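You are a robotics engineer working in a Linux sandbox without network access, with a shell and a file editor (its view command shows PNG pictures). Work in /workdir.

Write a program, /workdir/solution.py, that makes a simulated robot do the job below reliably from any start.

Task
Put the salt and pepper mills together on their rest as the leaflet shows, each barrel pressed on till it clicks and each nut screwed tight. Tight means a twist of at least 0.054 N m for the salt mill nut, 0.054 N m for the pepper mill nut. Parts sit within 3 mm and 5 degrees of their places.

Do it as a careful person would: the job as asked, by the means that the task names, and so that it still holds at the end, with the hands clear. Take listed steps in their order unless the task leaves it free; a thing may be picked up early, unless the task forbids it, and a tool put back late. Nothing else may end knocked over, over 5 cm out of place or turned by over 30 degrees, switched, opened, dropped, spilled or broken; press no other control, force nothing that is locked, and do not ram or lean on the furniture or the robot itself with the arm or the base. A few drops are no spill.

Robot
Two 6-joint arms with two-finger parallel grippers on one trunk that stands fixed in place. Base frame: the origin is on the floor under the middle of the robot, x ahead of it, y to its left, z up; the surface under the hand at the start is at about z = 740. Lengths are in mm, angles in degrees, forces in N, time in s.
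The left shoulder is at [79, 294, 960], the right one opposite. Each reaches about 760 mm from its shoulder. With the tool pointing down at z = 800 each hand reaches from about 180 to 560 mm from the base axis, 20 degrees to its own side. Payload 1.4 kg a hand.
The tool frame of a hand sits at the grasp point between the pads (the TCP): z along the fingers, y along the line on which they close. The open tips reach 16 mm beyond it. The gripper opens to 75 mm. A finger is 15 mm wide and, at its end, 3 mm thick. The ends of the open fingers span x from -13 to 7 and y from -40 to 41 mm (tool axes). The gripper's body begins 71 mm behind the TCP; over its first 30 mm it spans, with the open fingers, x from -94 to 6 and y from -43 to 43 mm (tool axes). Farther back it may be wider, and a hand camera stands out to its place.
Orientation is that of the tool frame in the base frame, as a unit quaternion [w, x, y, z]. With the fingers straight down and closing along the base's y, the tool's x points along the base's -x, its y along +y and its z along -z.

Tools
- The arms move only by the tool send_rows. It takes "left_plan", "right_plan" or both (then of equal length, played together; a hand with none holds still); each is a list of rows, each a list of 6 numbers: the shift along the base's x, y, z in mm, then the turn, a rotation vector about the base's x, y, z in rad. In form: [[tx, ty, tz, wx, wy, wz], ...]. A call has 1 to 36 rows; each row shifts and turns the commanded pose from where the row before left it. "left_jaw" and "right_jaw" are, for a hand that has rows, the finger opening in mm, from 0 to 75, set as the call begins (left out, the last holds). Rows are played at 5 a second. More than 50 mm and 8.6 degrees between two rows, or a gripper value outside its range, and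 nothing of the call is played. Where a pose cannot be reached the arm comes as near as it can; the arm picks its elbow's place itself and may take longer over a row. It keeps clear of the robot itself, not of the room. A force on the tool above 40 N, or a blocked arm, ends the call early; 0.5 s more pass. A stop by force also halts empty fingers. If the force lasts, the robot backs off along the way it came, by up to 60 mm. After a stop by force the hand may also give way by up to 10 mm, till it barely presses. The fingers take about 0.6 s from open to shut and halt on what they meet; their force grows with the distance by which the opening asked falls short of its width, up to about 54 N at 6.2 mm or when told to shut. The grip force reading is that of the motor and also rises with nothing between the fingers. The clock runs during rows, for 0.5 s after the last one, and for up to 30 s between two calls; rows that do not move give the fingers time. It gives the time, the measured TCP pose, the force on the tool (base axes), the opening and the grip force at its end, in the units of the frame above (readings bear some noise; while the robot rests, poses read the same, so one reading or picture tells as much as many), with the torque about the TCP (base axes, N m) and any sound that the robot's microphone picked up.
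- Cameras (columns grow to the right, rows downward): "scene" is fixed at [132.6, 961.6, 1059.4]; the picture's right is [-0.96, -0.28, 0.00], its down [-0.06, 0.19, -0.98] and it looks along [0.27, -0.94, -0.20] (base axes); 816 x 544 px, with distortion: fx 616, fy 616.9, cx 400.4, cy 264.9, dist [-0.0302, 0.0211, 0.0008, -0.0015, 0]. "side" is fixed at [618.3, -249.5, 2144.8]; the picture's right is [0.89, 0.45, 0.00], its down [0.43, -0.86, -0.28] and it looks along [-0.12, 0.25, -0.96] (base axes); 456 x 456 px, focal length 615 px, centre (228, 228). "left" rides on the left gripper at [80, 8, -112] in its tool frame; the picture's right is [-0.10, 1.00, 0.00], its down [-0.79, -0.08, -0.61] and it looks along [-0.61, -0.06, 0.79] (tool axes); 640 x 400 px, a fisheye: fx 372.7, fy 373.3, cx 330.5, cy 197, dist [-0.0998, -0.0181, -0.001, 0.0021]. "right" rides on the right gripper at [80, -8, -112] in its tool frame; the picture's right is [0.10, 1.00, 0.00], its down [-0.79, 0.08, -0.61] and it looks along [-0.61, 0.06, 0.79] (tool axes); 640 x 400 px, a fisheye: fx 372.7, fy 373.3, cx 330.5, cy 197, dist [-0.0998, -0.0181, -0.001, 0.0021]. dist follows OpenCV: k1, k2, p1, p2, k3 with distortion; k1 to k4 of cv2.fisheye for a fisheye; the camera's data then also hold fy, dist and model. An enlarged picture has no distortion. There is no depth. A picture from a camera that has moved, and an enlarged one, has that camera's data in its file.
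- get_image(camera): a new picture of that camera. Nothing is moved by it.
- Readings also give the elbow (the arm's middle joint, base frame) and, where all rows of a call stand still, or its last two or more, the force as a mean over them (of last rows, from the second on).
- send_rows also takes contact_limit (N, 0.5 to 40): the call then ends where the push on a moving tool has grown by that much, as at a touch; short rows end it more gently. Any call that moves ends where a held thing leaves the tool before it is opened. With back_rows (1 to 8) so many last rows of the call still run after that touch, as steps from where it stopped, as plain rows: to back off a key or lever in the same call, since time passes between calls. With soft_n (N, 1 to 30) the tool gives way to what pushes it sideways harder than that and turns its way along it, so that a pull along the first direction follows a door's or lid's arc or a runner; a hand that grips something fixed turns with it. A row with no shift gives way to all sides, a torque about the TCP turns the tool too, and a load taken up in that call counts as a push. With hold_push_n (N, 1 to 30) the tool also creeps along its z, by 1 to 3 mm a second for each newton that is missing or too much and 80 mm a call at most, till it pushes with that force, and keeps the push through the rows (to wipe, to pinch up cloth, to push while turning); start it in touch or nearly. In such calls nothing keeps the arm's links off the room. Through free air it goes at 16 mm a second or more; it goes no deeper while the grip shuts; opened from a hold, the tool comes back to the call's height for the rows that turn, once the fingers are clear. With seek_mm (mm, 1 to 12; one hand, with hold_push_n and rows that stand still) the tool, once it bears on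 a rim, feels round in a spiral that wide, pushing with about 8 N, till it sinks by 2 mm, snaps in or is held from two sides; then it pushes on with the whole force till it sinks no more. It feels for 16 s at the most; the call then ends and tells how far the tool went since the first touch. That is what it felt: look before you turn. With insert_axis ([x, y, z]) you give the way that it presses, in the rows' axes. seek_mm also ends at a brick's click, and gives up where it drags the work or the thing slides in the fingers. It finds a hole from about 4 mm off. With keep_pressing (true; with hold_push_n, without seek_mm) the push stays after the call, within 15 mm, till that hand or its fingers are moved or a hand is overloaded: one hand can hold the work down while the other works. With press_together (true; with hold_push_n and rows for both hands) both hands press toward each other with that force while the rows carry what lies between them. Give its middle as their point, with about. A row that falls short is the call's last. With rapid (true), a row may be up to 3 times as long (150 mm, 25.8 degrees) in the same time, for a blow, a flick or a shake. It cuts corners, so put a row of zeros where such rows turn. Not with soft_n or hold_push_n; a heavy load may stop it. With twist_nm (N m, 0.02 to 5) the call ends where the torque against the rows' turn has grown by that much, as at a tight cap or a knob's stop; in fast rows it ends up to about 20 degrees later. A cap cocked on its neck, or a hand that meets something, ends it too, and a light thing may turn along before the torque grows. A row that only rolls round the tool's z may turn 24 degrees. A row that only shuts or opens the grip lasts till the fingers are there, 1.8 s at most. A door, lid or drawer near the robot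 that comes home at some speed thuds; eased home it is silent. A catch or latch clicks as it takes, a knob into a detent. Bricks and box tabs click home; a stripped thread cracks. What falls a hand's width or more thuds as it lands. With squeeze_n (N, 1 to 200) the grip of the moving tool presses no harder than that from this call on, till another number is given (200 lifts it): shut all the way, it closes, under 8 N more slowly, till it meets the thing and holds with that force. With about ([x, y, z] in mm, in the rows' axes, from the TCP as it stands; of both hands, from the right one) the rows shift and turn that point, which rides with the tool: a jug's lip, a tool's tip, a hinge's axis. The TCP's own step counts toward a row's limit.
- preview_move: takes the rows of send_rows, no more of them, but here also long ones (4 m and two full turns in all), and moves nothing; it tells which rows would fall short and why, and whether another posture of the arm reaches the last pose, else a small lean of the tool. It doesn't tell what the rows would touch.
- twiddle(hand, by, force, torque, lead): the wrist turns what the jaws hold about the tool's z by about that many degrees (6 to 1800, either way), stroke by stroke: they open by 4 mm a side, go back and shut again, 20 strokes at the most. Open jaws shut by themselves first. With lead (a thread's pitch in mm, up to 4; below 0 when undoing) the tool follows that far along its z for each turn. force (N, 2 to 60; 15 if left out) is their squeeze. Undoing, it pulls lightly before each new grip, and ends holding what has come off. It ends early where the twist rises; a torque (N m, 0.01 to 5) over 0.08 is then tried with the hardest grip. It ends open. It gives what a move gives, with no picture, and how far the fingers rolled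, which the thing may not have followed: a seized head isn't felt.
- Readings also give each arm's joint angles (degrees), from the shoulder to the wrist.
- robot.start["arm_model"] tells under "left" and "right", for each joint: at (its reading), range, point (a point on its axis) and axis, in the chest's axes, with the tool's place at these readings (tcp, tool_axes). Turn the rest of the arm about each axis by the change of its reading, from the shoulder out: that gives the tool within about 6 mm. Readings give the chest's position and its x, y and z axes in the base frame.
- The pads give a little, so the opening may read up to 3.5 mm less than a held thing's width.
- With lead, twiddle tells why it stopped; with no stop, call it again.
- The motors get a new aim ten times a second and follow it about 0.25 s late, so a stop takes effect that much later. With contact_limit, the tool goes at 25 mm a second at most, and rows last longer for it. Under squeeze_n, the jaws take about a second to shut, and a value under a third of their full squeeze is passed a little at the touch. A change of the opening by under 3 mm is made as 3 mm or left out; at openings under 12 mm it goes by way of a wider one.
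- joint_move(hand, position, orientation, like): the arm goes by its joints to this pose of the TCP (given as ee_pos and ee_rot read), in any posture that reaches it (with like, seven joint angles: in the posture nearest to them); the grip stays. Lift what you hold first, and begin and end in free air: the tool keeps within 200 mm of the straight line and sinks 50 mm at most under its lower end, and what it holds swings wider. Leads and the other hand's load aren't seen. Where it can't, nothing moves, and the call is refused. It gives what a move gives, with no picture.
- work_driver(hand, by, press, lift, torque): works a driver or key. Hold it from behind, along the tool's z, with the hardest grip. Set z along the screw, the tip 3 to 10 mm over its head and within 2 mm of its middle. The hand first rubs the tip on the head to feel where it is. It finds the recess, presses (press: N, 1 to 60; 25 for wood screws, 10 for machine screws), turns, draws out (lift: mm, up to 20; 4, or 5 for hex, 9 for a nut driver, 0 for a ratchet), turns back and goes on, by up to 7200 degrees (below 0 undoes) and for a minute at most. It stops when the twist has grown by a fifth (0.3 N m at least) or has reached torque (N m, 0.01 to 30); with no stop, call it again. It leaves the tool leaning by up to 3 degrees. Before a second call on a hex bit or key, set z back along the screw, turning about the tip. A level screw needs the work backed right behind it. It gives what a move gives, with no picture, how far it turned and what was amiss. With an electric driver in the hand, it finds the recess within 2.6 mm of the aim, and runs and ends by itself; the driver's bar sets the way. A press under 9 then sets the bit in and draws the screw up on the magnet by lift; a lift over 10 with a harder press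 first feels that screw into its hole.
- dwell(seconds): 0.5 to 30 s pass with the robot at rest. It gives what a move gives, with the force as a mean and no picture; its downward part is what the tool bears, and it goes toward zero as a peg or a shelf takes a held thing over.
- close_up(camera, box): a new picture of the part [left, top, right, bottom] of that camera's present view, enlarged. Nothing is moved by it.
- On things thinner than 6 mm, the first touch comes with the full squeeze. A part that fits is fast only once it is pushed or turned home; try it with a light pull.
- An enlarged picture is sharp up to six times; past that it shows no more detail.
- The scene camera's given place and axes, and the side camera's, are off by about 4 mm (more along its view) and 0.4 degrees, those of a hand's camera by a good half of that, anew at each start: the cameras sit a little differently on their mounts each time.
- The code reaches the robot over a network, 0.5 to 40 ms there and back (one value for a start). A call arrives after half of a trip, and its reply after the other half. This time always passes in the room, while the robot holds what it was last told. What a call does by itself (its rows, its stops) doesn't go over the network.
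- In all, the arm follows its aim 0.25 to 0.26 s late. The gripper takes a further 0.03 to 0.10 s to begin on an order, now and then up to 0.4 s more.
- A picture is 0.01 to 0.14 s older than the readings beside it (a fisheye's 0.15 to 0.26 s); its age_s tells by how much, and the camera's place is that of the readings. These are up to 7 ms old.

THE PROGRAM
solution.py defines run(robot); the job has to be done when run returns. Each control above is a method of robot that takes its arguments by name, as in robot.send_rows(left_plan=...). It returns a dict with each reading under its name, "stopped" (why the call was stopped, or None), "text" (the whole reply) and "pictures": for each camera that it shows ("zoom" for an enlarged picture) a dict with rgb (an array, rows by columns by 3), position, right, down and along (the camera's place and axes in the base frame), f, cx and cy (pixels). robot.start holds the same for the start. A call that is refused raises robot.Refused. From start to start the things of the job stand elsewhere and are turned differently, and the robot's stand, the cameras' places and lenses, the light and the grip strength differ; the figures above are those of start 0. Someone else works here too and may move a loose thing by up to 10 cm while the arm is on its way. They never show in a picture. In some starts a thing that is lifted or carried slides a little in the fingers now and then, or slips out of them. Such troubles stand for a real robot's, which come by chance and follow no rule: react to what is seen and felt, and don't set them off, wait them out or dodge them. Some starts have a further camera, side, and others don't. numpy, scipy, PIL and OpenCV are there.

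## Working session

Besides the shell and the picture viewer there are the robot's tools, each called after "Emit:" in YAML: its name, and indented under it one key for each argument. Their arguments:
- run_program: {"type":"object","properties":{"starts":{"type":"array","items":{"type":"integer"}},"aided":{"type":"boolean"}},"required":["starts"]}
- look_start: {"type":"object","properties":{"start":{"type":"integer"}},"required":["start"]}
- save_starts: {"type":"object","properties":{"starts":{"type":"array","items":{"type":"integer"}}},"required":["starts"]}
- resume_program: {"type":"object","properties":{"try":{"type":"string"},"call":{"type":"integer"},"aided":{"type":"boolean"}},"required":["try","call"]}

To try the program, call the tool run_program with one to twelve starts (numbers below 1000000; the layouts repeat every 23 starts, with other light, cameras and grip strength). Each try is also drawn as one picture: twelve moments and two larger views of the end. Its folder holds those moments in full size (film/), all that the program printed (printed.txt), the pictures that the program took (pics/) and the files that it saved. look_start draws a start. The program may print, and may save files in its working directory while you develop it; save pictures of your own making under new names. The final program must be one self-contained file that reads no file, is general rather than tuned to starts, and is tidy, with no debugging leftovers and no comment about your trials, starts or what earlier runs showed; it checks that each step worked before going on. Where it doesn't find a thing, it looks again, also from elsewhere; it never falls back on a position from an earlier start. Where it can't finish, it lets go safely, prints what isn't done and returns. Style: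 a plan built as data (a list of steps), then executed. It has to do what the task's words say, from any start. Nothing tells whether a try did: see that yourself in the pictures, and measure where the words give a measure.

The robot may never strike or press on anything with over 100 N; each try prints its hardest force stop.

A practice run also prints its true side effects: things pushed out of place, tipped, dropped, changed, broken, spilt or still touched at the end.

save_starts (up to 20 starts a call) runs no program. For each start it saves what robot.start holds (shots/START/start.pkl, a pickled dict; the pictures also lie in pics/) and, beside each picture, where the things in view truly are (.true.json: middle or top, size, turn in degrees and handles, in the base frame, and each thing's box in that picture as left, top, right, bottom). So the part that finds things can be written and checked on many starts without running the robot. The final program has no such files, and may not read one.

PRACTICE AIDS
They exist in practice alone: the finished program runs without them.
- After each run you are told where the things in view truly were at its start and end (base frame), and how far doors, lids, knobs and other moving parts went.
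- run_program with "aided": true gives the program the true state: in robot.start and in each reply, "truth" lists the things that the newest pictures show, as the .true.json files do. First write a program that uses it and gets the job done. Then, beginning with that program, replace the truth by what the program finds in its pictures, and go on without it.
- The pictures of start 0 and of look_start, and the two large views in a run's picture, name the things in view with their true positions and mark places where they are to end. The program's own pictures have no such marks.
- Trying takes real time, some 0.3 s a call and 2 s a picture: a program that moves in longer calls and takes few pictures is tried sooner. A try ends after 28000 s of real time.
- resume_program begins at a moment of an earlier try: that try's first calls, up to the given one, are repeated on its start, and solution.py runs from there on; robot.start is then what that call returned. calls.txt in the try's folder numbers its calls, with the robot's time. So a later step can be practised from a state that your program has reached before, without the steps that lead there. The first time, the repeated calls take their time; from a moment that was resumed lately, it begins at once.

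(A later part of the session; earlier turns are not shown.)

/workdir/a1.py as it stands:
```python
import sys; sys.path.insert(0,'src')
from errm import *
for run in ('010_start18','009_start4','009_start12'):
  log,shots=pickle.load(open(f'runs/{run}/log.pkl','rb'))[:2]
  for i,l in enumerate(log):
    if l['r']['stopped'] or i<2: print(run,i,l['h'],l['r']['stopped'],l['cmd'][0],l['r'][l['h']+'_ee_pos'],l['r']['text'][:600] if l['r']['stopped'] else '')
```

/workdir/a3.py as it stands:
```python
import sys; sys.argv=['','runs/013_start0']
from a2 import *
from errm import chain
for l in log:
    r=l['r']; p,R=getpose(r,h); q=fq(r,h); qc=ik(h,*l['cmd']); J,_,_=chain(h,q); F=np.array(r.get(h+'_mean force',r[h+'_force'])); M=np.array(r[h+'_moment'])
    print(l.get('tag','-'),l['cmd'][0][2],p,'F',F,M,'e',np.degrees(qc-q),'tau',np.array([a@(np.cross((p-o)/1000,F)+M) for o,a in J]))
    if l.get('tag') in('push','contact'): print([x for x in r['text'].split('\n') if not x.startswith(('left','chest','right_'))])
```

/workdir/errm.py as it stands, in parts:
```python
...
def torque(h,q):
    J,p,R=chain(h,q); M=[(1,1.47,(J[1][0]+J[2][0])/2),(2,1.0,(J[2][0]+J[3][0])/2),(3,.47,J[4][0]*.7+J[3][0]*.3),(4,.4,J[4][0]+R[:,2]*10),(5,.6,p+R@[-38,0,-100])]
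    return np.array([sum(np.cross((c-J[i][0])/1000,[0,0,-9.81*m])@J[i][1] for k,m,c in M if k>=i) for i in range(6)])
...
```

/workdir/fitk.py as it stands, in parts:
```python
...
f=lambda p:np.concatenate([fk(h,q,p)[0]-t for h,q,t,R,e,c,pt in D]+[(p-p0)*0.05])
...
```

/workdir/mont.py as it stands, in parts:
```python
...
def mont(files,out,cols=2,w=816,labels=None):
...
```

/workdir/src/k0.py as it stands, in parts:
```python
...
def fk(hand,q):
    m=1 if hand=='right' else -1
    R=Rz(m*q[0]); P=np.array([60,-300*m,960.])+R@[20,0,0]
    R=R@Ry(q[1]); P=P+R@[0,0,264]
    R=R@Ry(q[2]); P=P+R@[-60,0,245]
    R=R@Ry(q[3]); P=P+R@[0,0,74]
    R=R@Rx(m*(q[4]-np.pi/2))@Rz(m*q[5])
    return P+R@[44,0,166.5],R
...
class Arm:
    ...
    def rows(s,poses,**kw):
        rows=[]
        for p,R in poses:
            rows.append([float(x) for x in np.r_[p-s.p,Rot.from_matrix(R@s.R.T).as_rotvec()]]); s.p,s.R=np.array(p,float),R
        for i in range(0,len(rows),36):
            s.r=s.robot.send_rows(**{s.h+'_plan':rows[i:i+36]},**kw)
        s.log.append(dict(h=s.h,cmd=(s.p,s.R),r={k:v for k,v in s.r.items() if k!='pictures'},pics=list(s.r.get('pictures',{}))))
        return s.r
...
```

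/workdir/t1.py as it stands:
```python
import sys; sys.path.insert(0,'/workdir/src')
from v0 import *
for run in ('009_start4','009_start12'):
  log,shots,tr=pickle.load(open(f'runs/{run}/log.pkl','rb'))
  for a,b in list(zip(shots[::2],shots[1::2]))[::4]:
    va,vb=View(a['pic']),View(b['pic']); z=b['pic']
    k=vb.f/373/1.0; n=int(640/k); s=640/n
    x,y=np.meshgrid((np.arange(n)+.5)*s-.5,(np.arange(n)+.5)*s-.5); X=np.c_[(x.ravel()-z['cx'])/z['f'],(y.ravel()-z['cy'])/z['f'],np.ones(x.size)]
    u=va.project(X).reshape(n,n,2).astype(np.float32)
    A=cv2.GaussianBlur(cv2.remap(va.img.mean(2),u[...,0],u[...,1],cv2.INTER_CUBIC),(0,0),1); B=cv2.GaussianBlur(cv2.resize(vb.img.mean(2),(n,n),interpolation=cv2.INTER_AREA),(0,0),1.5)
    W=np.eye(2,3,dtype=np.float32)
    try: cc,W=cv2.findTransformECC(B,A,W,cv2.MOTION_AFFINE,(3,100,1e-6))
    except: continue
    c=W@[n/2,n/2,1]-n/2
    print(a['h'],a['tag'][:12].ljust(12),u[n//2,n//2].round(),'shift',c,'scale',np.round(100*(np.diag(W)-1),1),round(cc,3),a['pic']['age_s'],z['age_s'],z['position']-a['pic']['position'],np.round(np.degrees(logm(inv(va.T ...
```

View /workdir/pics/m.png

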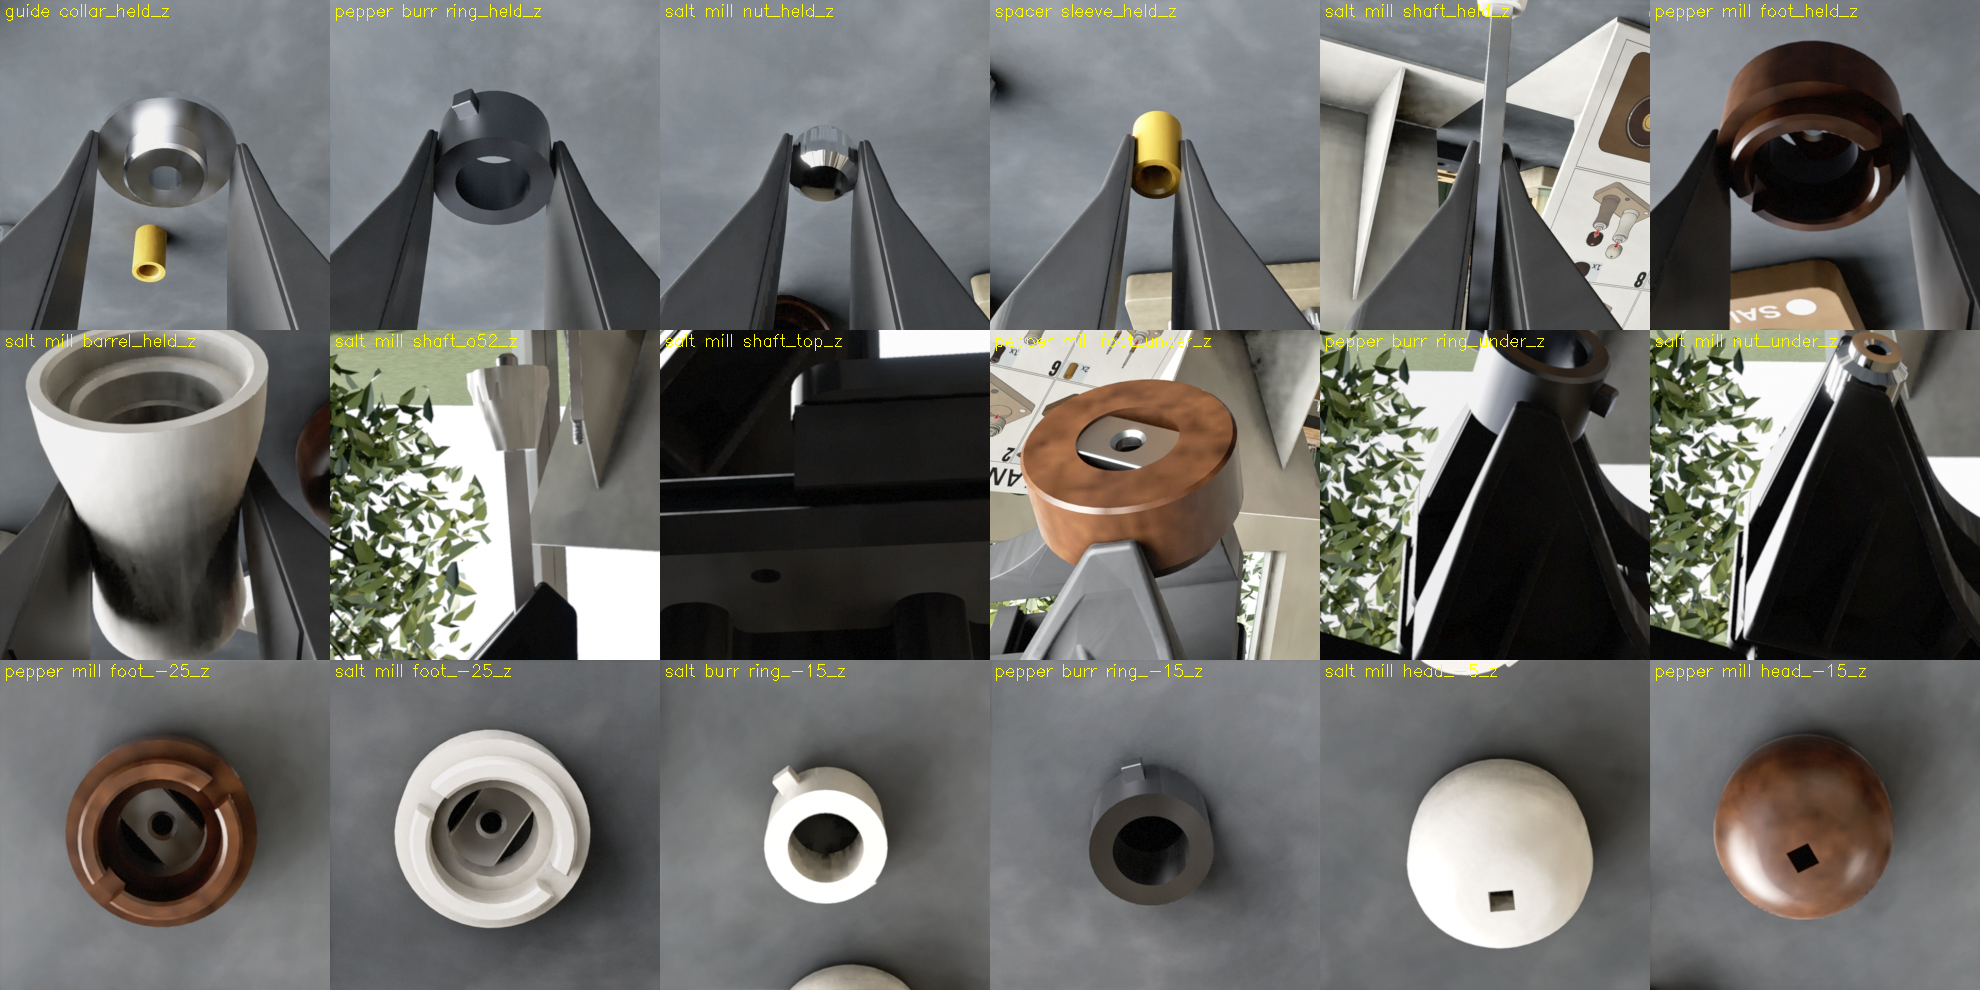

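View /workdir/pics/m1.png

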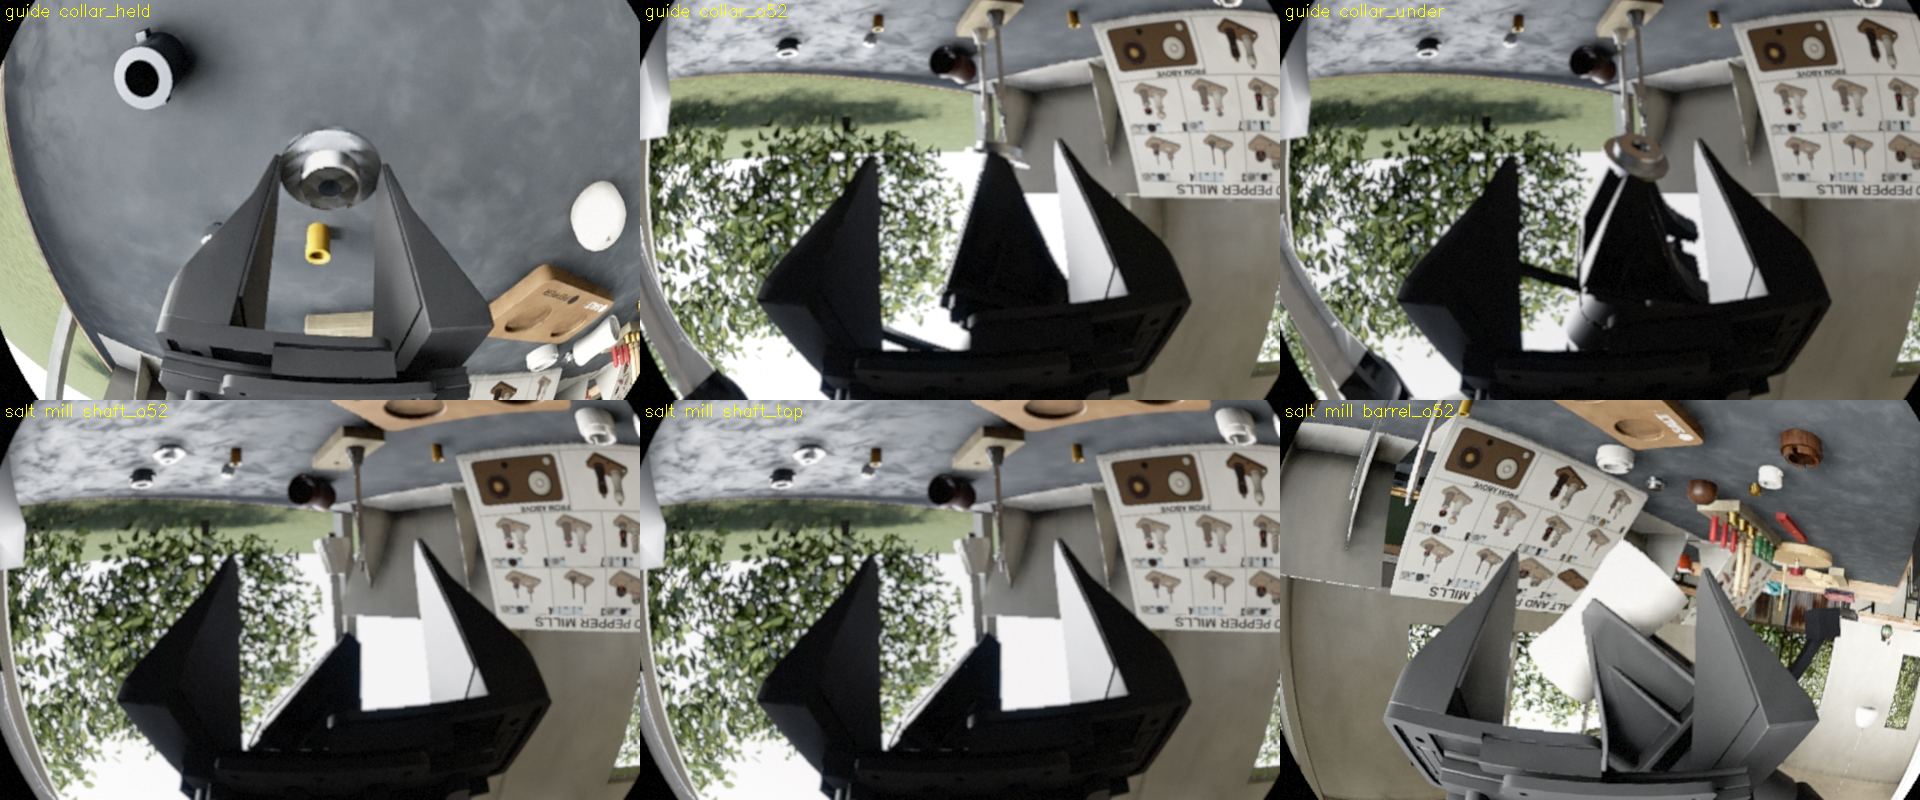

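```bash
cd /workdir && df -h . | tail -1 && mkdir -p old && mv a1.py a2.py a3.py e?.py t1.py fitk.py old/ 2>/dev/null; mkdir -p m && cat > m/a_geometry.py <<'E'
"""Put the salt and pepper mills together on their rest.

The hand cameras find the parts by fitting edge models to enlarged pictures. The same fits calibrate
the soft arms as they work. The job is a list of steps; each is planned, done and then checked by eye.
Lengths are in mm, forces in N and angles in rad unless a name says otherwise.
"""
import itertools
import re
from collections import namedtuple

import cv2
import numpy as np
from scipy.spatial import ConvexHull
from scipy.spatial.transform import Rotation

DEG = np.pi / 180
TABLE = 740.0
UP = np.array([0.0, 0.0, 1.0])


class Trouble(Exception):
    """A move or a check did not come out as planned."""


# ---------------------------------------------------------------- rigid motions

def unit(v):
    return v / (np.linalg.norm(v, axis=-1, keepdims=True) + 1e-12)


def wrap(angle, period=2 * np.pi):
    return (angle + period / 2) % period - period / 2


def spin(axis, angle):
    """Poses that turn about a coordinate axis, one for each angle."""
    angle = np.asarray(angle, float)
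    i, j = (axis + 1) % 3, (axis + 2) % 3
    out = np.zeros(angle.shape + (4, 4))
    out[..., axis, axis] = out[..., 3, 3] = 1
    out[..., i, i] = out[..., j, j] = np.cos(angle)
    out[..., j, i] = np.sin(angle)
    out[..., i, j] = -np.sin(angle)
    return out


def shift(x=0.0, y=0.0, z=0.0):
    """Poses that shift, one for each set of distances."""
    x, y, z = np.broadcast_arrays(x, y, z)
    out = np.zeros(x.shape + (4, 4)) + np.eye(4)
    out[..., 0, 3], out[..., 1, 3], out[..., 2, 3] = x, y, z
    return out


def pose(position, rotation):
    out = np.eye(4)
    out[:3, :3], out[:3, 3] = rotation, position
    return out


def inverse(T):
    out = np.array(T)
    out[..., :3, :3] = np.swapaxes(T[..., :3, :3], -1, -2)
    out[..., :3, 3] = -np.einsum('...ji,...j->...i', T[..., :3, :3], T[..., :3, 3])
    return out


def carry(T, points):
    """The points as moved by each pose."""
    return points @ np.swapaxes(T[..., :3, :3], -1, -2) + T[..., None, :3, 3]


def from_twist(x):
    return pose(x[:3], cv2.Rodrigues(np.array(x[3:], float))[0])


def to_twist(T):
    return np.r_[T[:3, 3], Rotation.from_matrix(T[:3, :3]).as_rotvec()]


def adjoint(T):
    """Takes a small twist from the frame T to the frame that T is given in."""
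    out = np.zeros((6, 6))
    out[:3, :3] = out[3:, 3:] = T[:3, :3]
    out[:3, 3:] = np.cross(T[:3, 3], T[:3, :3].T).T
    return out


def between(A, B, part):
    """The pose that lies this part of the way from A to B."""
    return A @ from_twist(to_twist(inverse(A) @ B) * part)


def aligned(T, axis):
    """T, turned about its origin by the least angle that puts its z along the axis."""
    turn = np.cross(T[:3, 2], axis)
    turn = unit(turn) * np.arctan2(np.linalg.norm(turn), T[:3, 2] @ axis)
    return pose(T[:3, 3], cv2.Rodrigues(turn)[0] @ T[:3, :3])


def tilt(T):
    return np.arccos(np.clip(T[2, 2], -1, 1))


def heading(T):
    return np.arctan2(T[1, 0], T[0, 0])


def tool_turn(yaw, pitch):
    """The tool pointing down, then leant by pitch toward the direction yaw."""
    return spin(2, yaw) @ spin(1, np.pi - pitch)


# ---------------------------------------------------------------- the arms' build

SIDES = {'left': -1, 'right': 1}
JOINT_LOW = np.array([-148, -88, 2, -88, 2, -118]) * DEG
JOINT_HIGH = np.array([173, 118, 175, 88, 178, 118]) * DEG
STIFFNESS = np.array([80, 80, 80, 11, 10, 10]) * 1000.0
UPPER_ARM, FOREARM, WRIST, HAND = 264.0, np.array([-60.0, 0, 245]), 74.0, np.array([44.0, 0, 166.5])
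MASSES = (0, 1.47, 1.0, 0.47, 0.4, 0.6)


def shoulder(side):
    return np.array([60.0, -300.0 * SIDES[side], 960.0])


def links(side, q):
    """The frames of the six joints and of the tool, for each set of joint angles."""
    m = SIDES[side]
    frames = [shift(*shoulder(side)) @ spin(2, m * q[..., 0])]
    frames.append(frames[-1] @ shift(x=20) @ spin(1, q[..., 1]))
    frames.append(frames[-1] @ shift(z=UPPER_ARM) @ spin(1, q[..., 2]))
    frames.append(frames[-1] @ shift(*FOREARM) @ spin(1, q[..., 3]))
    frames.append(frames[-1] @ shift(z=WRIST) @ spin(0, m * (q[..., 4] - np.pi / 2)))
    frames.append(frames[-1] @ spin(2, m * q[..., 5]))
    frames.append(frames[-1] @ shift(*HAND))
    return frames


def forward(side, q):
    return links(side, q)[-1]


def joint_twists(side, q):
    """One column for each joint: the twist, in base axes about the origin, that a turn of it gives."""
    m = SIDES[side]
    frames = links(side, q)
    axes = np.array([s * F[:3, k] for F, k, s in zip(frames, (2, 1, 1, 1, 0, 2), (m, 1, 1, 1, m, m))])
    return np.r_[np.cross([F[:3, 3] for F in frames[:6]], axes).T, axes.T]


def jacobian(side, q):
    """One column for each joint: the shift of the TCP and the turn of the tool, in base axes."""
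    return adjoint(shift(*-forward(side, q)[:3, 3])) @ joint_twists(side, q)


def gravity_torques(side, q):
    at = [F[:3, 3] for F in links(side, q)]
    centres = [at[0], (at[1] + at[2]) / 2, (at[2] + at[3]) / 2, 0.3 * at[3] + 0.7 * at[4], at[4],
               carry(forward(side, q), np.array([[-38.0, 0, -100]]))[0]]
    twists = joint_twists(side, q)
    rise = twists[2] + np.cross(twists[3:].T[None], np.array(centres)[:, None])[..., 2]
    return -9.81e-3 * (np.tril(rise) * np.array(MASSES)[:, None]).sum(0)


def joints_for(side, T):
    """Joint angles for each tool pose, and the room that they leave: below 0 it is out of reach."""
    m = SIDES[side]
    wrist = T[..., :3, 3] - T[..., :3, :3] @ HAND - shoulder(side)
    swing = np.arctan2(wrist[..., 1], wrist[..., 0])
    L = spin(2, -swing) @ T
    nod = np.arctan2(L[..., 0, 2], L[..., 2, 2]) % (2 * np.pi)
    out = np.hypot(wrist[..., 0], wrist[..., 1]) - 20 - WRIST * np.sin(nod)
    high = wrist[..., 2] - WRIST * np.cos(nod)
    length = np.linalg.norm(FOREARM)
    cosine = (out ** 2 + high ** 2 - UPPER_ARM ** 2 - length ** 2) / (2 * UPPER_ARM * length)
    bend = np.arccos(np.clip(cosine, -1, 1))
    q2 = np.arctan2(out, high) - np.arctan2(length * np.sin(bend), UPPER_ARM + length * np.cos(bend))
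    q3 = bend + np.arctan2(-FOREARM[0], FOREARM[2])
    q = np.stack([m * swing, q2, q3, nod - q2 - q3, np.pi / 2 - m * np.arcsin(np.clip(L[..., 1, 2], -1, 1)),
                  m * np.arctan2(L[..., 1, 0], L[..., 1, 1])], -1)
    room = np.minimum(q - JOINT_LOW, JOINT_HIGH - q).min(-1)
    return q, np.minimum(room, np.where(cosine < 1, bend - 8 * DEG, -1))
E
cat > dev.py <<'E'
# ---- development harness (never part of the final program)
import pickle, time, sys
np.set_printoptions(precision=2,suppress=True,linewidth=200)
class Tap:
    def __init__(s,robot):
        s.robot=robot; s.start=robot.start; s.Refused=robot.Refused; s.f=open('tap.pkl','wb'); s.n=0; s.t={}
        s.put('start',{},robot.start)
    def put(s,name,kw,r):
        r=dict(r); r['pictures']={k:dict(v,rgb=cv2.imencode('.png',v['rgb'],[cv2.IMWRITE_PNG_COMPRESSION,1])[1] if KEEP else None) for k,v in r.get('pictures',{}).items()}
        pickle.dump((name,kw,r),s.f); s.f.flush()
    def __getattr__(s,name):
        def call(**kw):
            t=time.time(); r=getattr(s.robot,name)(**kw); s.n+=1; a=s.t.setdefault(name,[0,0]); a[0]+=1; a[1]+=time.time()-t
            s.put(name,kw,r); return r
        return call
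KEEP=True
E
cat > x1.py <<'E'
def run(robot):
    robot=Tap(robot); cmd={}
    for h in SIDES:
        w,x,y,z=robot.start[h+'_ee_rot']; cmd[h]=pose(robot.start[h+'_ee_pos'],Rotation.from_quat([x,y,z,w]).as_matrix())
    def go(h,T):
        q0=joints_for(h,cmd[h])[0]; q1,room=joints_for(h,T); assert room>0,(h,T)
        n=int(max(np.linalg.norm(T[:3,3]-cmd[h][:3,3])/30,np.abs(q1-q0).max()/(4*DEG)))+1; rows=[]
        for t in list(np.linspace(0,1,n+1)[1:])+[1,1]:
            B=forward(h,q0+(q1-q0)*t); rows.append([float(v) for v in np.r_[B[:3,3]-cmd[h][:3,3],Rotation.from_matrix(B[:3,:3]@cmd[h][:3,:3].T).as_rotvec()]]); cmd[h]=B
        r=robot.send_rows(**{h+'_plan':rows})
        if r['stopped'] or 'reach' in r['text']: print(r['text'][-300:])
    park=lambda h:go(h,shift(250,-360*SIDES[h],990)@tool_turn(0,0))
    park('left')
    for h in ('right','left'):
        S=[(300,-15),(400,0),(470,15),(500,28)]
        for y,(x,p) in [(100,s) for s in S]+[(330,s) for s in S[::-1]]:
            go(h,shift(x,-y*SIDES[h],970)@tool_turn(0,p*DEG))
            robot.get_image(camera=h)
            for box in ([60,0,280,170],[190,0,470,300],[380,0,600,170]): robot.close_up(camera=h,box=box)
        park(h)
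    print(robot.t)
E
cat m/a_geometry.py dev.py x1.py > solution.py; python3 - <<'E'
import sys; sys.path.insert(0,'src'); sys.path.insert(0,'m')
import k0, a_geometry as g, numpy as np
from errm import torque
q=np.array([.3,.5,1.4,.8,1.2,.4])
for h in g.SIDES:
    T=g.forward(h,q); print(np.abs(T[:3,3]-k0.fk(h,q)[0]).max(),g.joints_for(h,T),g.gravity_torques(h,q),torque(h,q))
    for x,p in [(300,-15),(400,0),(470,15),(500,28)]: print(g.joints_for(h,g.shift(x,-100*g.SIDES[h],970)@g.tool_turn(0,p*g.DEG))[1],end=' ')
E
```

```text
/dev/vda        252G  2.4G   79G   3% /
0.0 (array([0.3, 0.5, 1.4, 0.8, 1.2, 0.4]), np.float64(0.7358897417550105)) [-0.    9.37  5.39  0.54  0.14 -0.02] [ 0.    9.39  5.41  0.55  0.15 -0.02]
-0.018327827346103387 0.02952320523278118 0.22665955943002047 0.5547219705140307 0.0 (array([0.3, 0.5, 1.4, 0.8, 1.2, 0.4]), np.float64(0.7358897417550105)) [-0.    9.37  5.39  0.54  0.14 -0.02] [ 0.    9.39  5.41  0.55  0.15 -0.02]
-0.018327827346103387 0.02952320523278118 0.22665955943002047 0.5547219705140307 
```

```bash
cd /workdir && sed -i 's/S=\[(300,-15),(400,0),(470,15),(500,28)\]/S=[(280,-10),(390,2),(470,15),(500,28)]/' x1.py && cat m/a_geometry.py dev.py x1.py > solution.py; python3 - <<'E'
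import sys; sys.path.insert(0,'m')
import a_geometry as g, numpy as np
for y in (100,330):
    for x,p in [(280,-10),(390,2),(470,15),(500,28)]: print(g.joints_for('right',g.shift(x,-y,970)@g.tool_turn(0,p*g.DEG))[1],end=' ')
print(g.joints_for('right',g.shift(250,-360,990)@g.tool_turn(0,0)))
E
```

```text
0.091081940699133 0.107498490398511 0.22665955943002047 0.5547219705140307 0.12058356790220559 0.21852281556394337 0.39309714877230495 0.7058806023553854 (array([-0.25100269, -0.11592017,  1.8940884 ,  1.36342443,  1.57079633,
       -0.25100269]), np.float64(0.17246531354548145))
```

Emit:
run_program:
  starts: [0,1,10,16,19,7]

```text
start 0: the program ran to its end; ended at 41 s after 83 calls; force stops 0; side effects: none; picture: runs/014_start0/film.png
truly, at the start (base frame, mm): mill rest middle [354.0, 15.0, 750.0], turned -165.0 degrees; salt mill foot middle [583.0, -258.0, 754.0], turned -120.0 degrees; salt mill shaft middle [590.0, -157.0, 828.0], turned -90.0 degrees; salt burr ring middle [470.0, 184.0, 751.0], turned 86.0 degrees; spacer sleeve middle [567.0, -7.0, 751.0], turned 97.0 degrees; guide collar middle [751.0, -186.0, 749.0], turned 84.0 degrees; salt mill head middle [519.0, 86.0, 758.0], turned 162.0 degrees; pepper mill foot middle [566.0, 411.0, 754.0], turned -169.0 degrees; pepper mill shaft middle [589.0, -93.0, 828.0], turned -65.0 degrees; pepper burr ring middle [722.0, -90.0, 751.0], turned 174.0 degrees; spacer sleeve middle [620.0, 149.0, 751.0], turned -43.0 degrees; guide collar middle [600.0, 79.0, 749.0], turned -129.0 degrees; pepper mill head middle [248.0, 246.0, 758.0], turned 40.0 degrees; salt mill barrel middle [510.0, 293.0, 766.0], turned -31.0 degrees; salt mill nut middle [377.0, -98.0, 749.0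], turned -57.0 degrees; pepper mill barrel middle [457.0, -206.0, 766.0], turned -91.0 degrees
truly, at the end (base frame, mm): mill rest middle [354.0, 15.0, 750.0], turned -165.0 degrees; salt mill foot middle [583.0, -258.0, 754.0], turned -120.0 degrees; salt mill shaft middle [590.0, -157.0, 828.0], turned -90.0 degrees; salt burr ring middle [470.0, 184.0, 751.0], turned 86.0 degrees; spacer sleeve middle [567.0, -7.0, 751.0], turned 97.0 degrees; guide collar middle [751.0, -186.0, 749.0], turned 84.0 degrees; salt mill head middle [519.0, 86.0, 758.0], turned 162.0 degrees; pepper mill foot middle [566.0, 411.0, 754.0], turned -169.0 degrees; pepper mill shaft middle [589.0, -93.0, 828.0], turned -65.0 degrees; pepper burr ring middle [722.0, -90.0, 751.0], turned 174.0 degrees; spacer sleeve middle [620.0, 149.0, 751.0], turned -43.0 degrees; guide collar middle [600.0, 79.0, 749.0], turned -129.0 degrees; pepper mill head middle [248.0, 246.0, 758.0], turned 40.0 degrees; salt mill barrel middle [510.0, 293.0, 766.0], turned -31.0 degrees; salt mill nut middle [377.0, -98.0, 749.0], turned -57.0 degrees; pepper mill barrel middle [457.0, -206.0, 766.0], turned -91.0 degrees
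{'send_rows': [19, 14.991616249084473], 'get_image': [16, 25.817108392715454], 'close_up': [48, 52.632587909698486]}

start 1: the program ran to its end; ended at 43 s after 83 calls; force stops 0; side effects: none; picture: runs/014_start1/film.png
truly, at the start (base frame, mm): mill rest middle [537.0, 13.0, 750.0], turned -90.0 degrees; salt mill foot middle [354.0, -88.0, 754.0], turned 96.0 degrees; salt mill shaft middle [694.0, -93.0, 828.0], turned -82.0 degrees; salt burr ring middle [495.0, 266.0, 751.0], turned 22.0 degrees; spacer sleeve middle [399.0, 72.0, 751.0], turned -153.0 degrees; guide collar middle [434.0, -140.0, 749.0], turned 168.0 degrees; salt mill head middle [569.0, 255.0, 758.0], turned 171.0 degrees; pepper mill foot middle [358.0, 263.0, 754.0], turned -64.0 degrees; pepper mill shaft middle [685.0, -30.0, 828.0], turned -57.0 degrees; pepper burr ring middle [300.0, 14.0, 751.0], turned 72.0 degrees; spacer sleeve middle [451.0, 105.0, 751.0], turned -169.0 degrees; guide collar middle [422.0, 429.0, 749.0], turned 180.0 degrees; pepper mill head middle [452.0, 184.0, 758.0], turned 2.0 degrees; salt mill barrel middle [671.0, 353.0, 766.0], turned 42.0 degrees; salt mill nut middle [752.0, -172.0, 749.0], turned -174.0 degrees; pepper mill barrel middle [617.0, -223.0, 766.0], turned 110.0 degrees
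truly, at the end (base frame, mm): mill rest middle [537.0, 13.0, 750.0], turned -90.0 degrees; salt mill foot middle [354.0, -88.0, 754.0], turned 96.0 degrees; salt mill shaft middle [694.0, -93.0, 828.0], turned -82.0 degrees; salt burr ring middle [495.0, 266.0, 751.0], turned 22.0 degrees; spacer sleeve middle [399.0, 72.0, 751.0], turned -153.0 degrees; guide collar middle [434.0, -140.0, 749.0], turned 168.0 degrees; salt mill head middle [569.0, 255.0, 758.0], turned 171.0 degrees; pepper mill foot middle [358.0, 263.0, 754.0], turned -64.0 degrees; pepper mill shaft middle [685.0, -30.0, 828.0], turned -57.0 degrees; pepper burr ring middle [300.0, 14.0, 751.0], turned 72.0 degrees; spacer sleeve middle [451.0, 105.0, 751.0], turned -169.0 degrees; guide collar middle [422.0, 429.0, 749.0], turned 180.0 degrees; pepper mill head middle [452.0, 184.0, 758.0], turned 2.0 degrees; salt mill barrel middle [671.0, 353.0, 766.0], turned 42.0 degrees; salt mill nut middle [752.0, -172.0, 749.0], turned -174.0 degrees; pepper mill barrel middle [617.0, -223.0, 766.0], turned 110.0 degrees
{'send_rows': [19, 15.357733011245728], 'get_image': [16, 26.543391227722168], 'close_up': [48, 54.47825360298157]}

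start 10: the program ran to its end; ended at 45 s after 83 calls; force stops 0; side effects: none; picture: runs/014_start10/film.png
truly, at the start (base frame, mm): mill rest middle [337.0, -176.0, 750.0], turned 26.0 degrees; salt mill foot middle [463.0, -462.0, 754.0], turned -66.0 degrees; salt mill shaft middle [560.0, -413.0, 828.0], turned -117.0 degrees; salt burr ring middle [518.0, 41.0, 751.0], turned 118.0 degrees; spacer sleeve middle [487.0, -309.0, 751.0], turned 134.0 degrees; guide collar middle [726.0, -389.0, 749.0], turned -156.0 degrees; salt mill head middle [338.0, -19.0, 758.0], turned 6.0 degrees; pepper mill foot middle [433.0, -21.0, 754.0], turned 83.0 degrees; pepper mill shaft middle [589.0, -356.0, 828.0], turned -92.0 degrees; pepper burr ring middle [617.0, -99.0, 751.0], turned 92.0 degrees; spacer sleeve middle [597.0, -526.0, 751.0], turned 38.0 degrees; guide collar middle [608.0, 72.0, 749.0], turned 81.0 degrees; pepper mill head middle [561.0, 156.0, 758.0], turned 153.0 degrees; salt mill barrel middle [384.0, 211.0, 766.0], turned -132.0 degrees; salt mill nut middle [379.0, -345.0, 749.0], turned -153.0 degrees; pepper mill barrel middle [523.0, -149.0, 766.0], turned 128.0 degrees
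truly, at the end (base frame, mm): mill rest middle [337.0, -176.0, 750.0], turned 26.0 degrees; salt mill foot middle [463.0, -462.0, 754.0], turned -66.0 degrees; salt mill shaft middle [560.0, -413.0, 828.0], turned -117.0 degrees; salt burr ring middle [518.0, 41.0, 751.0], turned 118.0 degrees; spacer sleeve middle [487.0, -309.0, 751.0], turned 134.0 degrees; guide collar middle [726.0, -389.0, 749.0], turned -156.0 degrees; salt mill head middle [338.0, -19.0, 758.0], turned 6.0 degrees; pepper mill foot middle [433.0, -21.0, 754.0], turned 83.0 degrees; pepper mill shaft middle [589.0, -356.0, 828.0], turned -92.0 degrees; pepper burr ring middle [617.0, -99.0, 751.0], turned 92.0 degrees; spacer sleeve middle [597.0, -526.0, 751.0], turned 38.0 degrees; guide collar middle [608.0, 72.0, 749.0], turned 81.0 degrees; pepper mill head middle [561.0, 156.0, 758.0], turned 153.0 degrees; salt mill barrel middle [384.0, 211.0, 766.0], turned -132.0 degrees; salt mill nut middle [379.0, -345.0, 749.0], turned -153.0 degrees; pepper mill barrel middle [523.0, -149.0, 766.0], turned 128.0 degrees
{'send_rows': [19, 16.248822927474976], 'get_image': [16, 27.72359013557434], 'close_up': [48, 58.097336769104004]}

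start 16: the program ran to its end; ended at 44 s after 83 calls; force stops 0; side effects: none; picture: runs/014_start16/film.png
truly, at the start (base frame, mm): mill rest middle [506.0, -163.0, 750.0], turned -83.0 degrees; salt mill foot middle [270.0, -263.0, 754.0], turned 176.0 degrees; salt mill shaft middle [560.0, -387.0, 828.0], turned -86.0 degrees; salt burr ring middle [357.0, 225.0, 751.0], turned 25.0 degrees; spacer sleeve middle [381.0, -168.0, 751.0], turned -14.0 degrees; guide collar middle [398.0, -530.0, 749.0], turned -155.0 degrees; salt mill head middle [622.0, 89.0, 758.0], turned -31.0 degrees; pepper mill foot middle [272.0, 75.0, 754.0], turned -142.0 degrees; pepper mill shaft middle [556.0, -323.0, 828.0], turned -61.0 degrees; pepper burr ring middle [457.0, 19.0, 751.0], turned 90.0 degrees; spacer sleeve middle [617.0, -301.0, 751.0], turned -136.0 degrees; guide collar middle [517.0, 99.0, 749.0], turned 81.0 degrees; pepper mill head middle [584.0, -13.0, 758.0], turned 90.0 degrees; salt mill barrel middle [634.0, -175.0, 766.0], turned -120.0 degrees; salt mill nut middle [319.0, -205.0, 749.0], turned -121.0 degrees; pepper mill barrel middle [457.0, -423.0, 766.0], turned 106.0 degrees
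truly, at the end (base frame, mm): mill rest middle [506.0, -163.0, 750.0], turned -83.0 degrees; salt mill foot middle [270.0, -263.0, 754.0], turned 176.0 degrees; salt mill shaft middle [560.0, -387.0, 828.0], turned -86.0 degrees; salt burr ring middle [357.0, 225.0, 751.0], turned 25.0 degrees; spacer sleeve middle [381.0, -168.0, 751.0], turned -14.0 degrees; guide collar middle [398.0, -530.0, 749.0], turned -155.0 degrees; salt mill head middle [622.0, 89.0, 758.0], turned -31.0 degrees; pepper mill foot middle [272.0, 75.0, 754.0], turned -142.0 degrees; pepper mill shaft middle [556.0, -323.0, 828.0], turned -61.0 degrees; pepper burr ring middle [457.0, 19.0, 751.0], turned 90.0 degrees; spacer sleeve middle [617.0, -301.0, 751.0], turned -136.0 degrees; guide collar middle [517.0, 99.0, 749.0], turned 81.0 degrees; pepper mill head middle [584.0, -13.0, 758.0], turned 90.0 degrees; salt mill barrel middle [634.0, -175.0, 766.0], turned -120.0 degrees; salt mill nut middle [319.0, -205.0, 749.0], turned -121.0 degrees; pepper mill barrel middle [457.0, -423.0, 766.0], turned 106.0 degrees
{'send_rows': [19, 16.196606874465942], 'get_image': [16, 26.89490795135498], 'close_up': [48, 49.293766498565674]}

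start 19: the program ran to its end; ended at 43 s after 83 calls; force stops 0; side effects: none; picture: runs/014_start19/film.png
truly, at the start (base frame, mm): mill rest middle [535.0, 144.0, 750.0], turned -89.0 degrees; salt mill foot middle [309.0, -157.0, 754.0], turned 102.0 degrees; salt mill shaft middle [476.0, -153.0, 828.0], turned -108.0 degrees; salt burr ring middle [369.0, 223.0, 751.0], turned -3.0 degrees; spacer sleeve middle [623.0, 23.0, 751.0], turned -49.0 degrees; guide collar middle [566.0, -330.0, 749.0], turned 36.0 degrees; salt mill head middle [645.0, 93.0, 758.0], turned 98.0 degrees; pepper mill foot middle [533.0, 352.0, 754.0], turned -2.0 degrees; pepper mill shaft middle [497.0, -93.0, 828.0], turned -83.0 degrees; pepper burr ring middle [318.0, -67.0, 751.0], turned -52.0 degrees; spacer sleeve middle [304.0, 138.0, 751.0], turned -64.0 degrees; guide collar middle [502.0, -13.0, 749.0], turned -153.0 degrees; pepper mill head middle [298.0, 20.0, 758.0], turned 149.0 degrees; salt mill barrel middle [350.0, 317.0, 766.0], turned 5.0 degrees; salt mill nut middle [366.0, 5.0, 749.0], turned 76.0 degrees; pepper mill barrel middle [756.0, -187.0, 766.0], turned 78.0 degrees
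truly, at the end (base frame, mm): mill rest middle [535.0, 144.0, 750.0], turned -89.0 degrees; salt mill foot middle [309.0, -157.0, 754.0], turned 102.0 degrees; salt mill shaft middle [476.0, -153.0, 828.0], turned -108.0 degrees; salt burr ring middle [369.0, 223.0, 751.0], turned -3.0 degrees; spacer sleeve middle [623.0, 23.0, 751.0], turned -49.0 degrees; guide collar middle [566.0, -330.0, 749.0], turned 36.0 degrees; salt mill head middle [645.0, 93.0, 758.0], turned 98.0 degrees; pepper mill foot middle [533.0, 352.0, 754.0], turned -2.0 degrees; pepper mill shaft middle [497.0, -93.0, 828.0], turned -83.0 degrees; pepper burr ring middle [318.0, -67.0, 751.0], turned -52.0 degrees; spacer sleeve middle [304.0, 138.0, 751.0], turned -64.0 degrees; guide collar middle [502.0, -13.0, 749.0], turned -153.0 degrees; pepper mill head middle [298.0, 20.0, 758.0], turned 149.0 degrees; salt mill barrel middle [350.0, 317.0, 766.0], turned 5.0 degrees; salt mill nut middle [366.0, 5.0, 749.0], turned 76.0 degrees; pepper mill barrel middle [756.0, -187.0, 766.0], turned 78.0 degrees
{'send_rows': [19, 15.865190505981445], 'get_image': [16, 23.854353189468384], 'close_up': [48, 57.0019896030426]}

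start 7: the program ran to its end; ended at 41 s after 83 calls; force stops 0; side effects: none; picture: runs/014_start7/film.png
truly, at the start (base frame, mm): mill rest middle [480.0, -20.0, 750.0], turned -90.0 degrees; salt mill foot middle [369.0, -370.0, 754.0], turned -141.0 degrees; salt mill shaft middle [637.0, -103.0, 828.0], turned -72.0 degrees; salt burr ring middle [211.0, 159.0, 751.0], turned 12.0 degrees; spacer sleeve middle [271.0, 228.0, 751.0], turned 70.0 degrees; guide collar middle [388.0, -193.0, 749.0], turned 83.0 degrees; salt mill head middle [352.0, 36.0, 758.0], turned -112.0 degrees; pepper mill foot middle [461.0, 307.0, 754.0], turned -82.0 degrees; pepper mill shaft middle [618.0, -42.0, 828.0], turned -47.0 degrees; pepper burr ring middle [305.0, -211.0, 751.0], turned 149.0 degrees; spacer sleeve middle [653.0, 67.0, 751.0], turned -57.0 degrees; guide collar middle [502.0, 195.0, 749.0], turned -177.0 degrees; pepper mill head middle [516.0, -207.0, 758.0], turned -90.0 degrees; salt mill barrel middle [423.0, 172.0, 766.0], turned 93.0 degrees; salt mill nut middle [381.0, -136.0, 749.0], turned -85.0 degrees; pepper mill barrel middle [629.0, -362.0, 766.0], turned 70.0 degrees
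truly, at the end (base frame, mm): mill rest middle [480.0, -20.0, 750.0], turned -90.0 degrees; salt mill foot middle [369.0, -370.0, 754.0], turned -141.0 degrees; salt mill shaft middle [637.0, -103.0, 828.0], turned -72.0 degrees; salt burr ring middle [211.0, 159.0, 751.0], turned 12.0 degrees; spacer sleeve middle [271.0, 228.0, 751.0], turned 70.0 degrees; guide collar middle [388.0, -193.0, 749.0], turned 83.0 degrees; salt mill head middle [352.0, 36.0, 758.0], turned -112.0 degrees; pepper mill foot middle [461.0, 307.0, 754.0], turned -82.0 degrees; pepper mill shaft middle [618.0, -42.0, 828.0], turned -47.0 degrees; pepper burr ring middle [305.0, -211.0, 751.0], turned 149.0 degrees; spacer sleeve middle [653.0, 67.0, 751.0], turned -57.0 degrees; guide collar middle [502.0, 195.0, 749.0], turned -177.0 degrees; pepper mill head middle [516.0, -207.0, 758.0], turned -90.0 degrees; salt mill barrel middle [423.0, 172.0, 766.0], turned 93.0 degrees; salt mill nut middle [381.0, -136.0, 749.0], turned -85.0 degrees; pepper mill barrel middle [629.0, -362.0, 766.0], turned 70.0 degrees
{'send_rows': [19, 13.978618860244751], 'get_image': [16, 24.59389090538025], 'close_up': [48, 51.66582798957825]}
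```

```bash
cd /workdir
cat > tapio.py <<'E'
import pickle,cv2,numpy as np
def load(run,pics=True):
    out=[]; f=open(f'/workdir/runs/{run}/tap.pkl','rb')
    while True:
        try: n,kw,r=pickle.load(f)
        except (EOFError,pickle.UnpicklingError): return out
        if pics:
            for p in r['pictures'].values():
                if p['rgb'] is not None: p['rgb']=cv2.imdecode(p['rgb'],1)
        out.append((n,kw,r))
def bgr(p,g=.75): return (255*(p['rgb'][...,::-1]/255.)**g).astype(np.uint8)
E
python3 - <<'E'
from tapio import *; from mont import mont
L=load('014_start10'); mont([bgr(list(r['pictures'].values())[0],1) for n,k,r in L if n=='get_image'],'pics/m.png',4,500)
L=load('014_start16'); Z=[r['pictures']['zoom'] for n,k,r in L if n=='close_up']; mont([bgr(z,1) for z in Z[:24]],'pics/m1.png',6,330); print([(z['rgb'].shape,z['f'],z['cx'],z['cy']) for z in Z[:3]])
E
```

```text
[((640, 640, 3), 538.1, 713.4, 599.0), ((640, 640, 3), 660.7, 321.2, 437.3), ((640, 640, 3), 542.6, -72.9, 599.7)]
```

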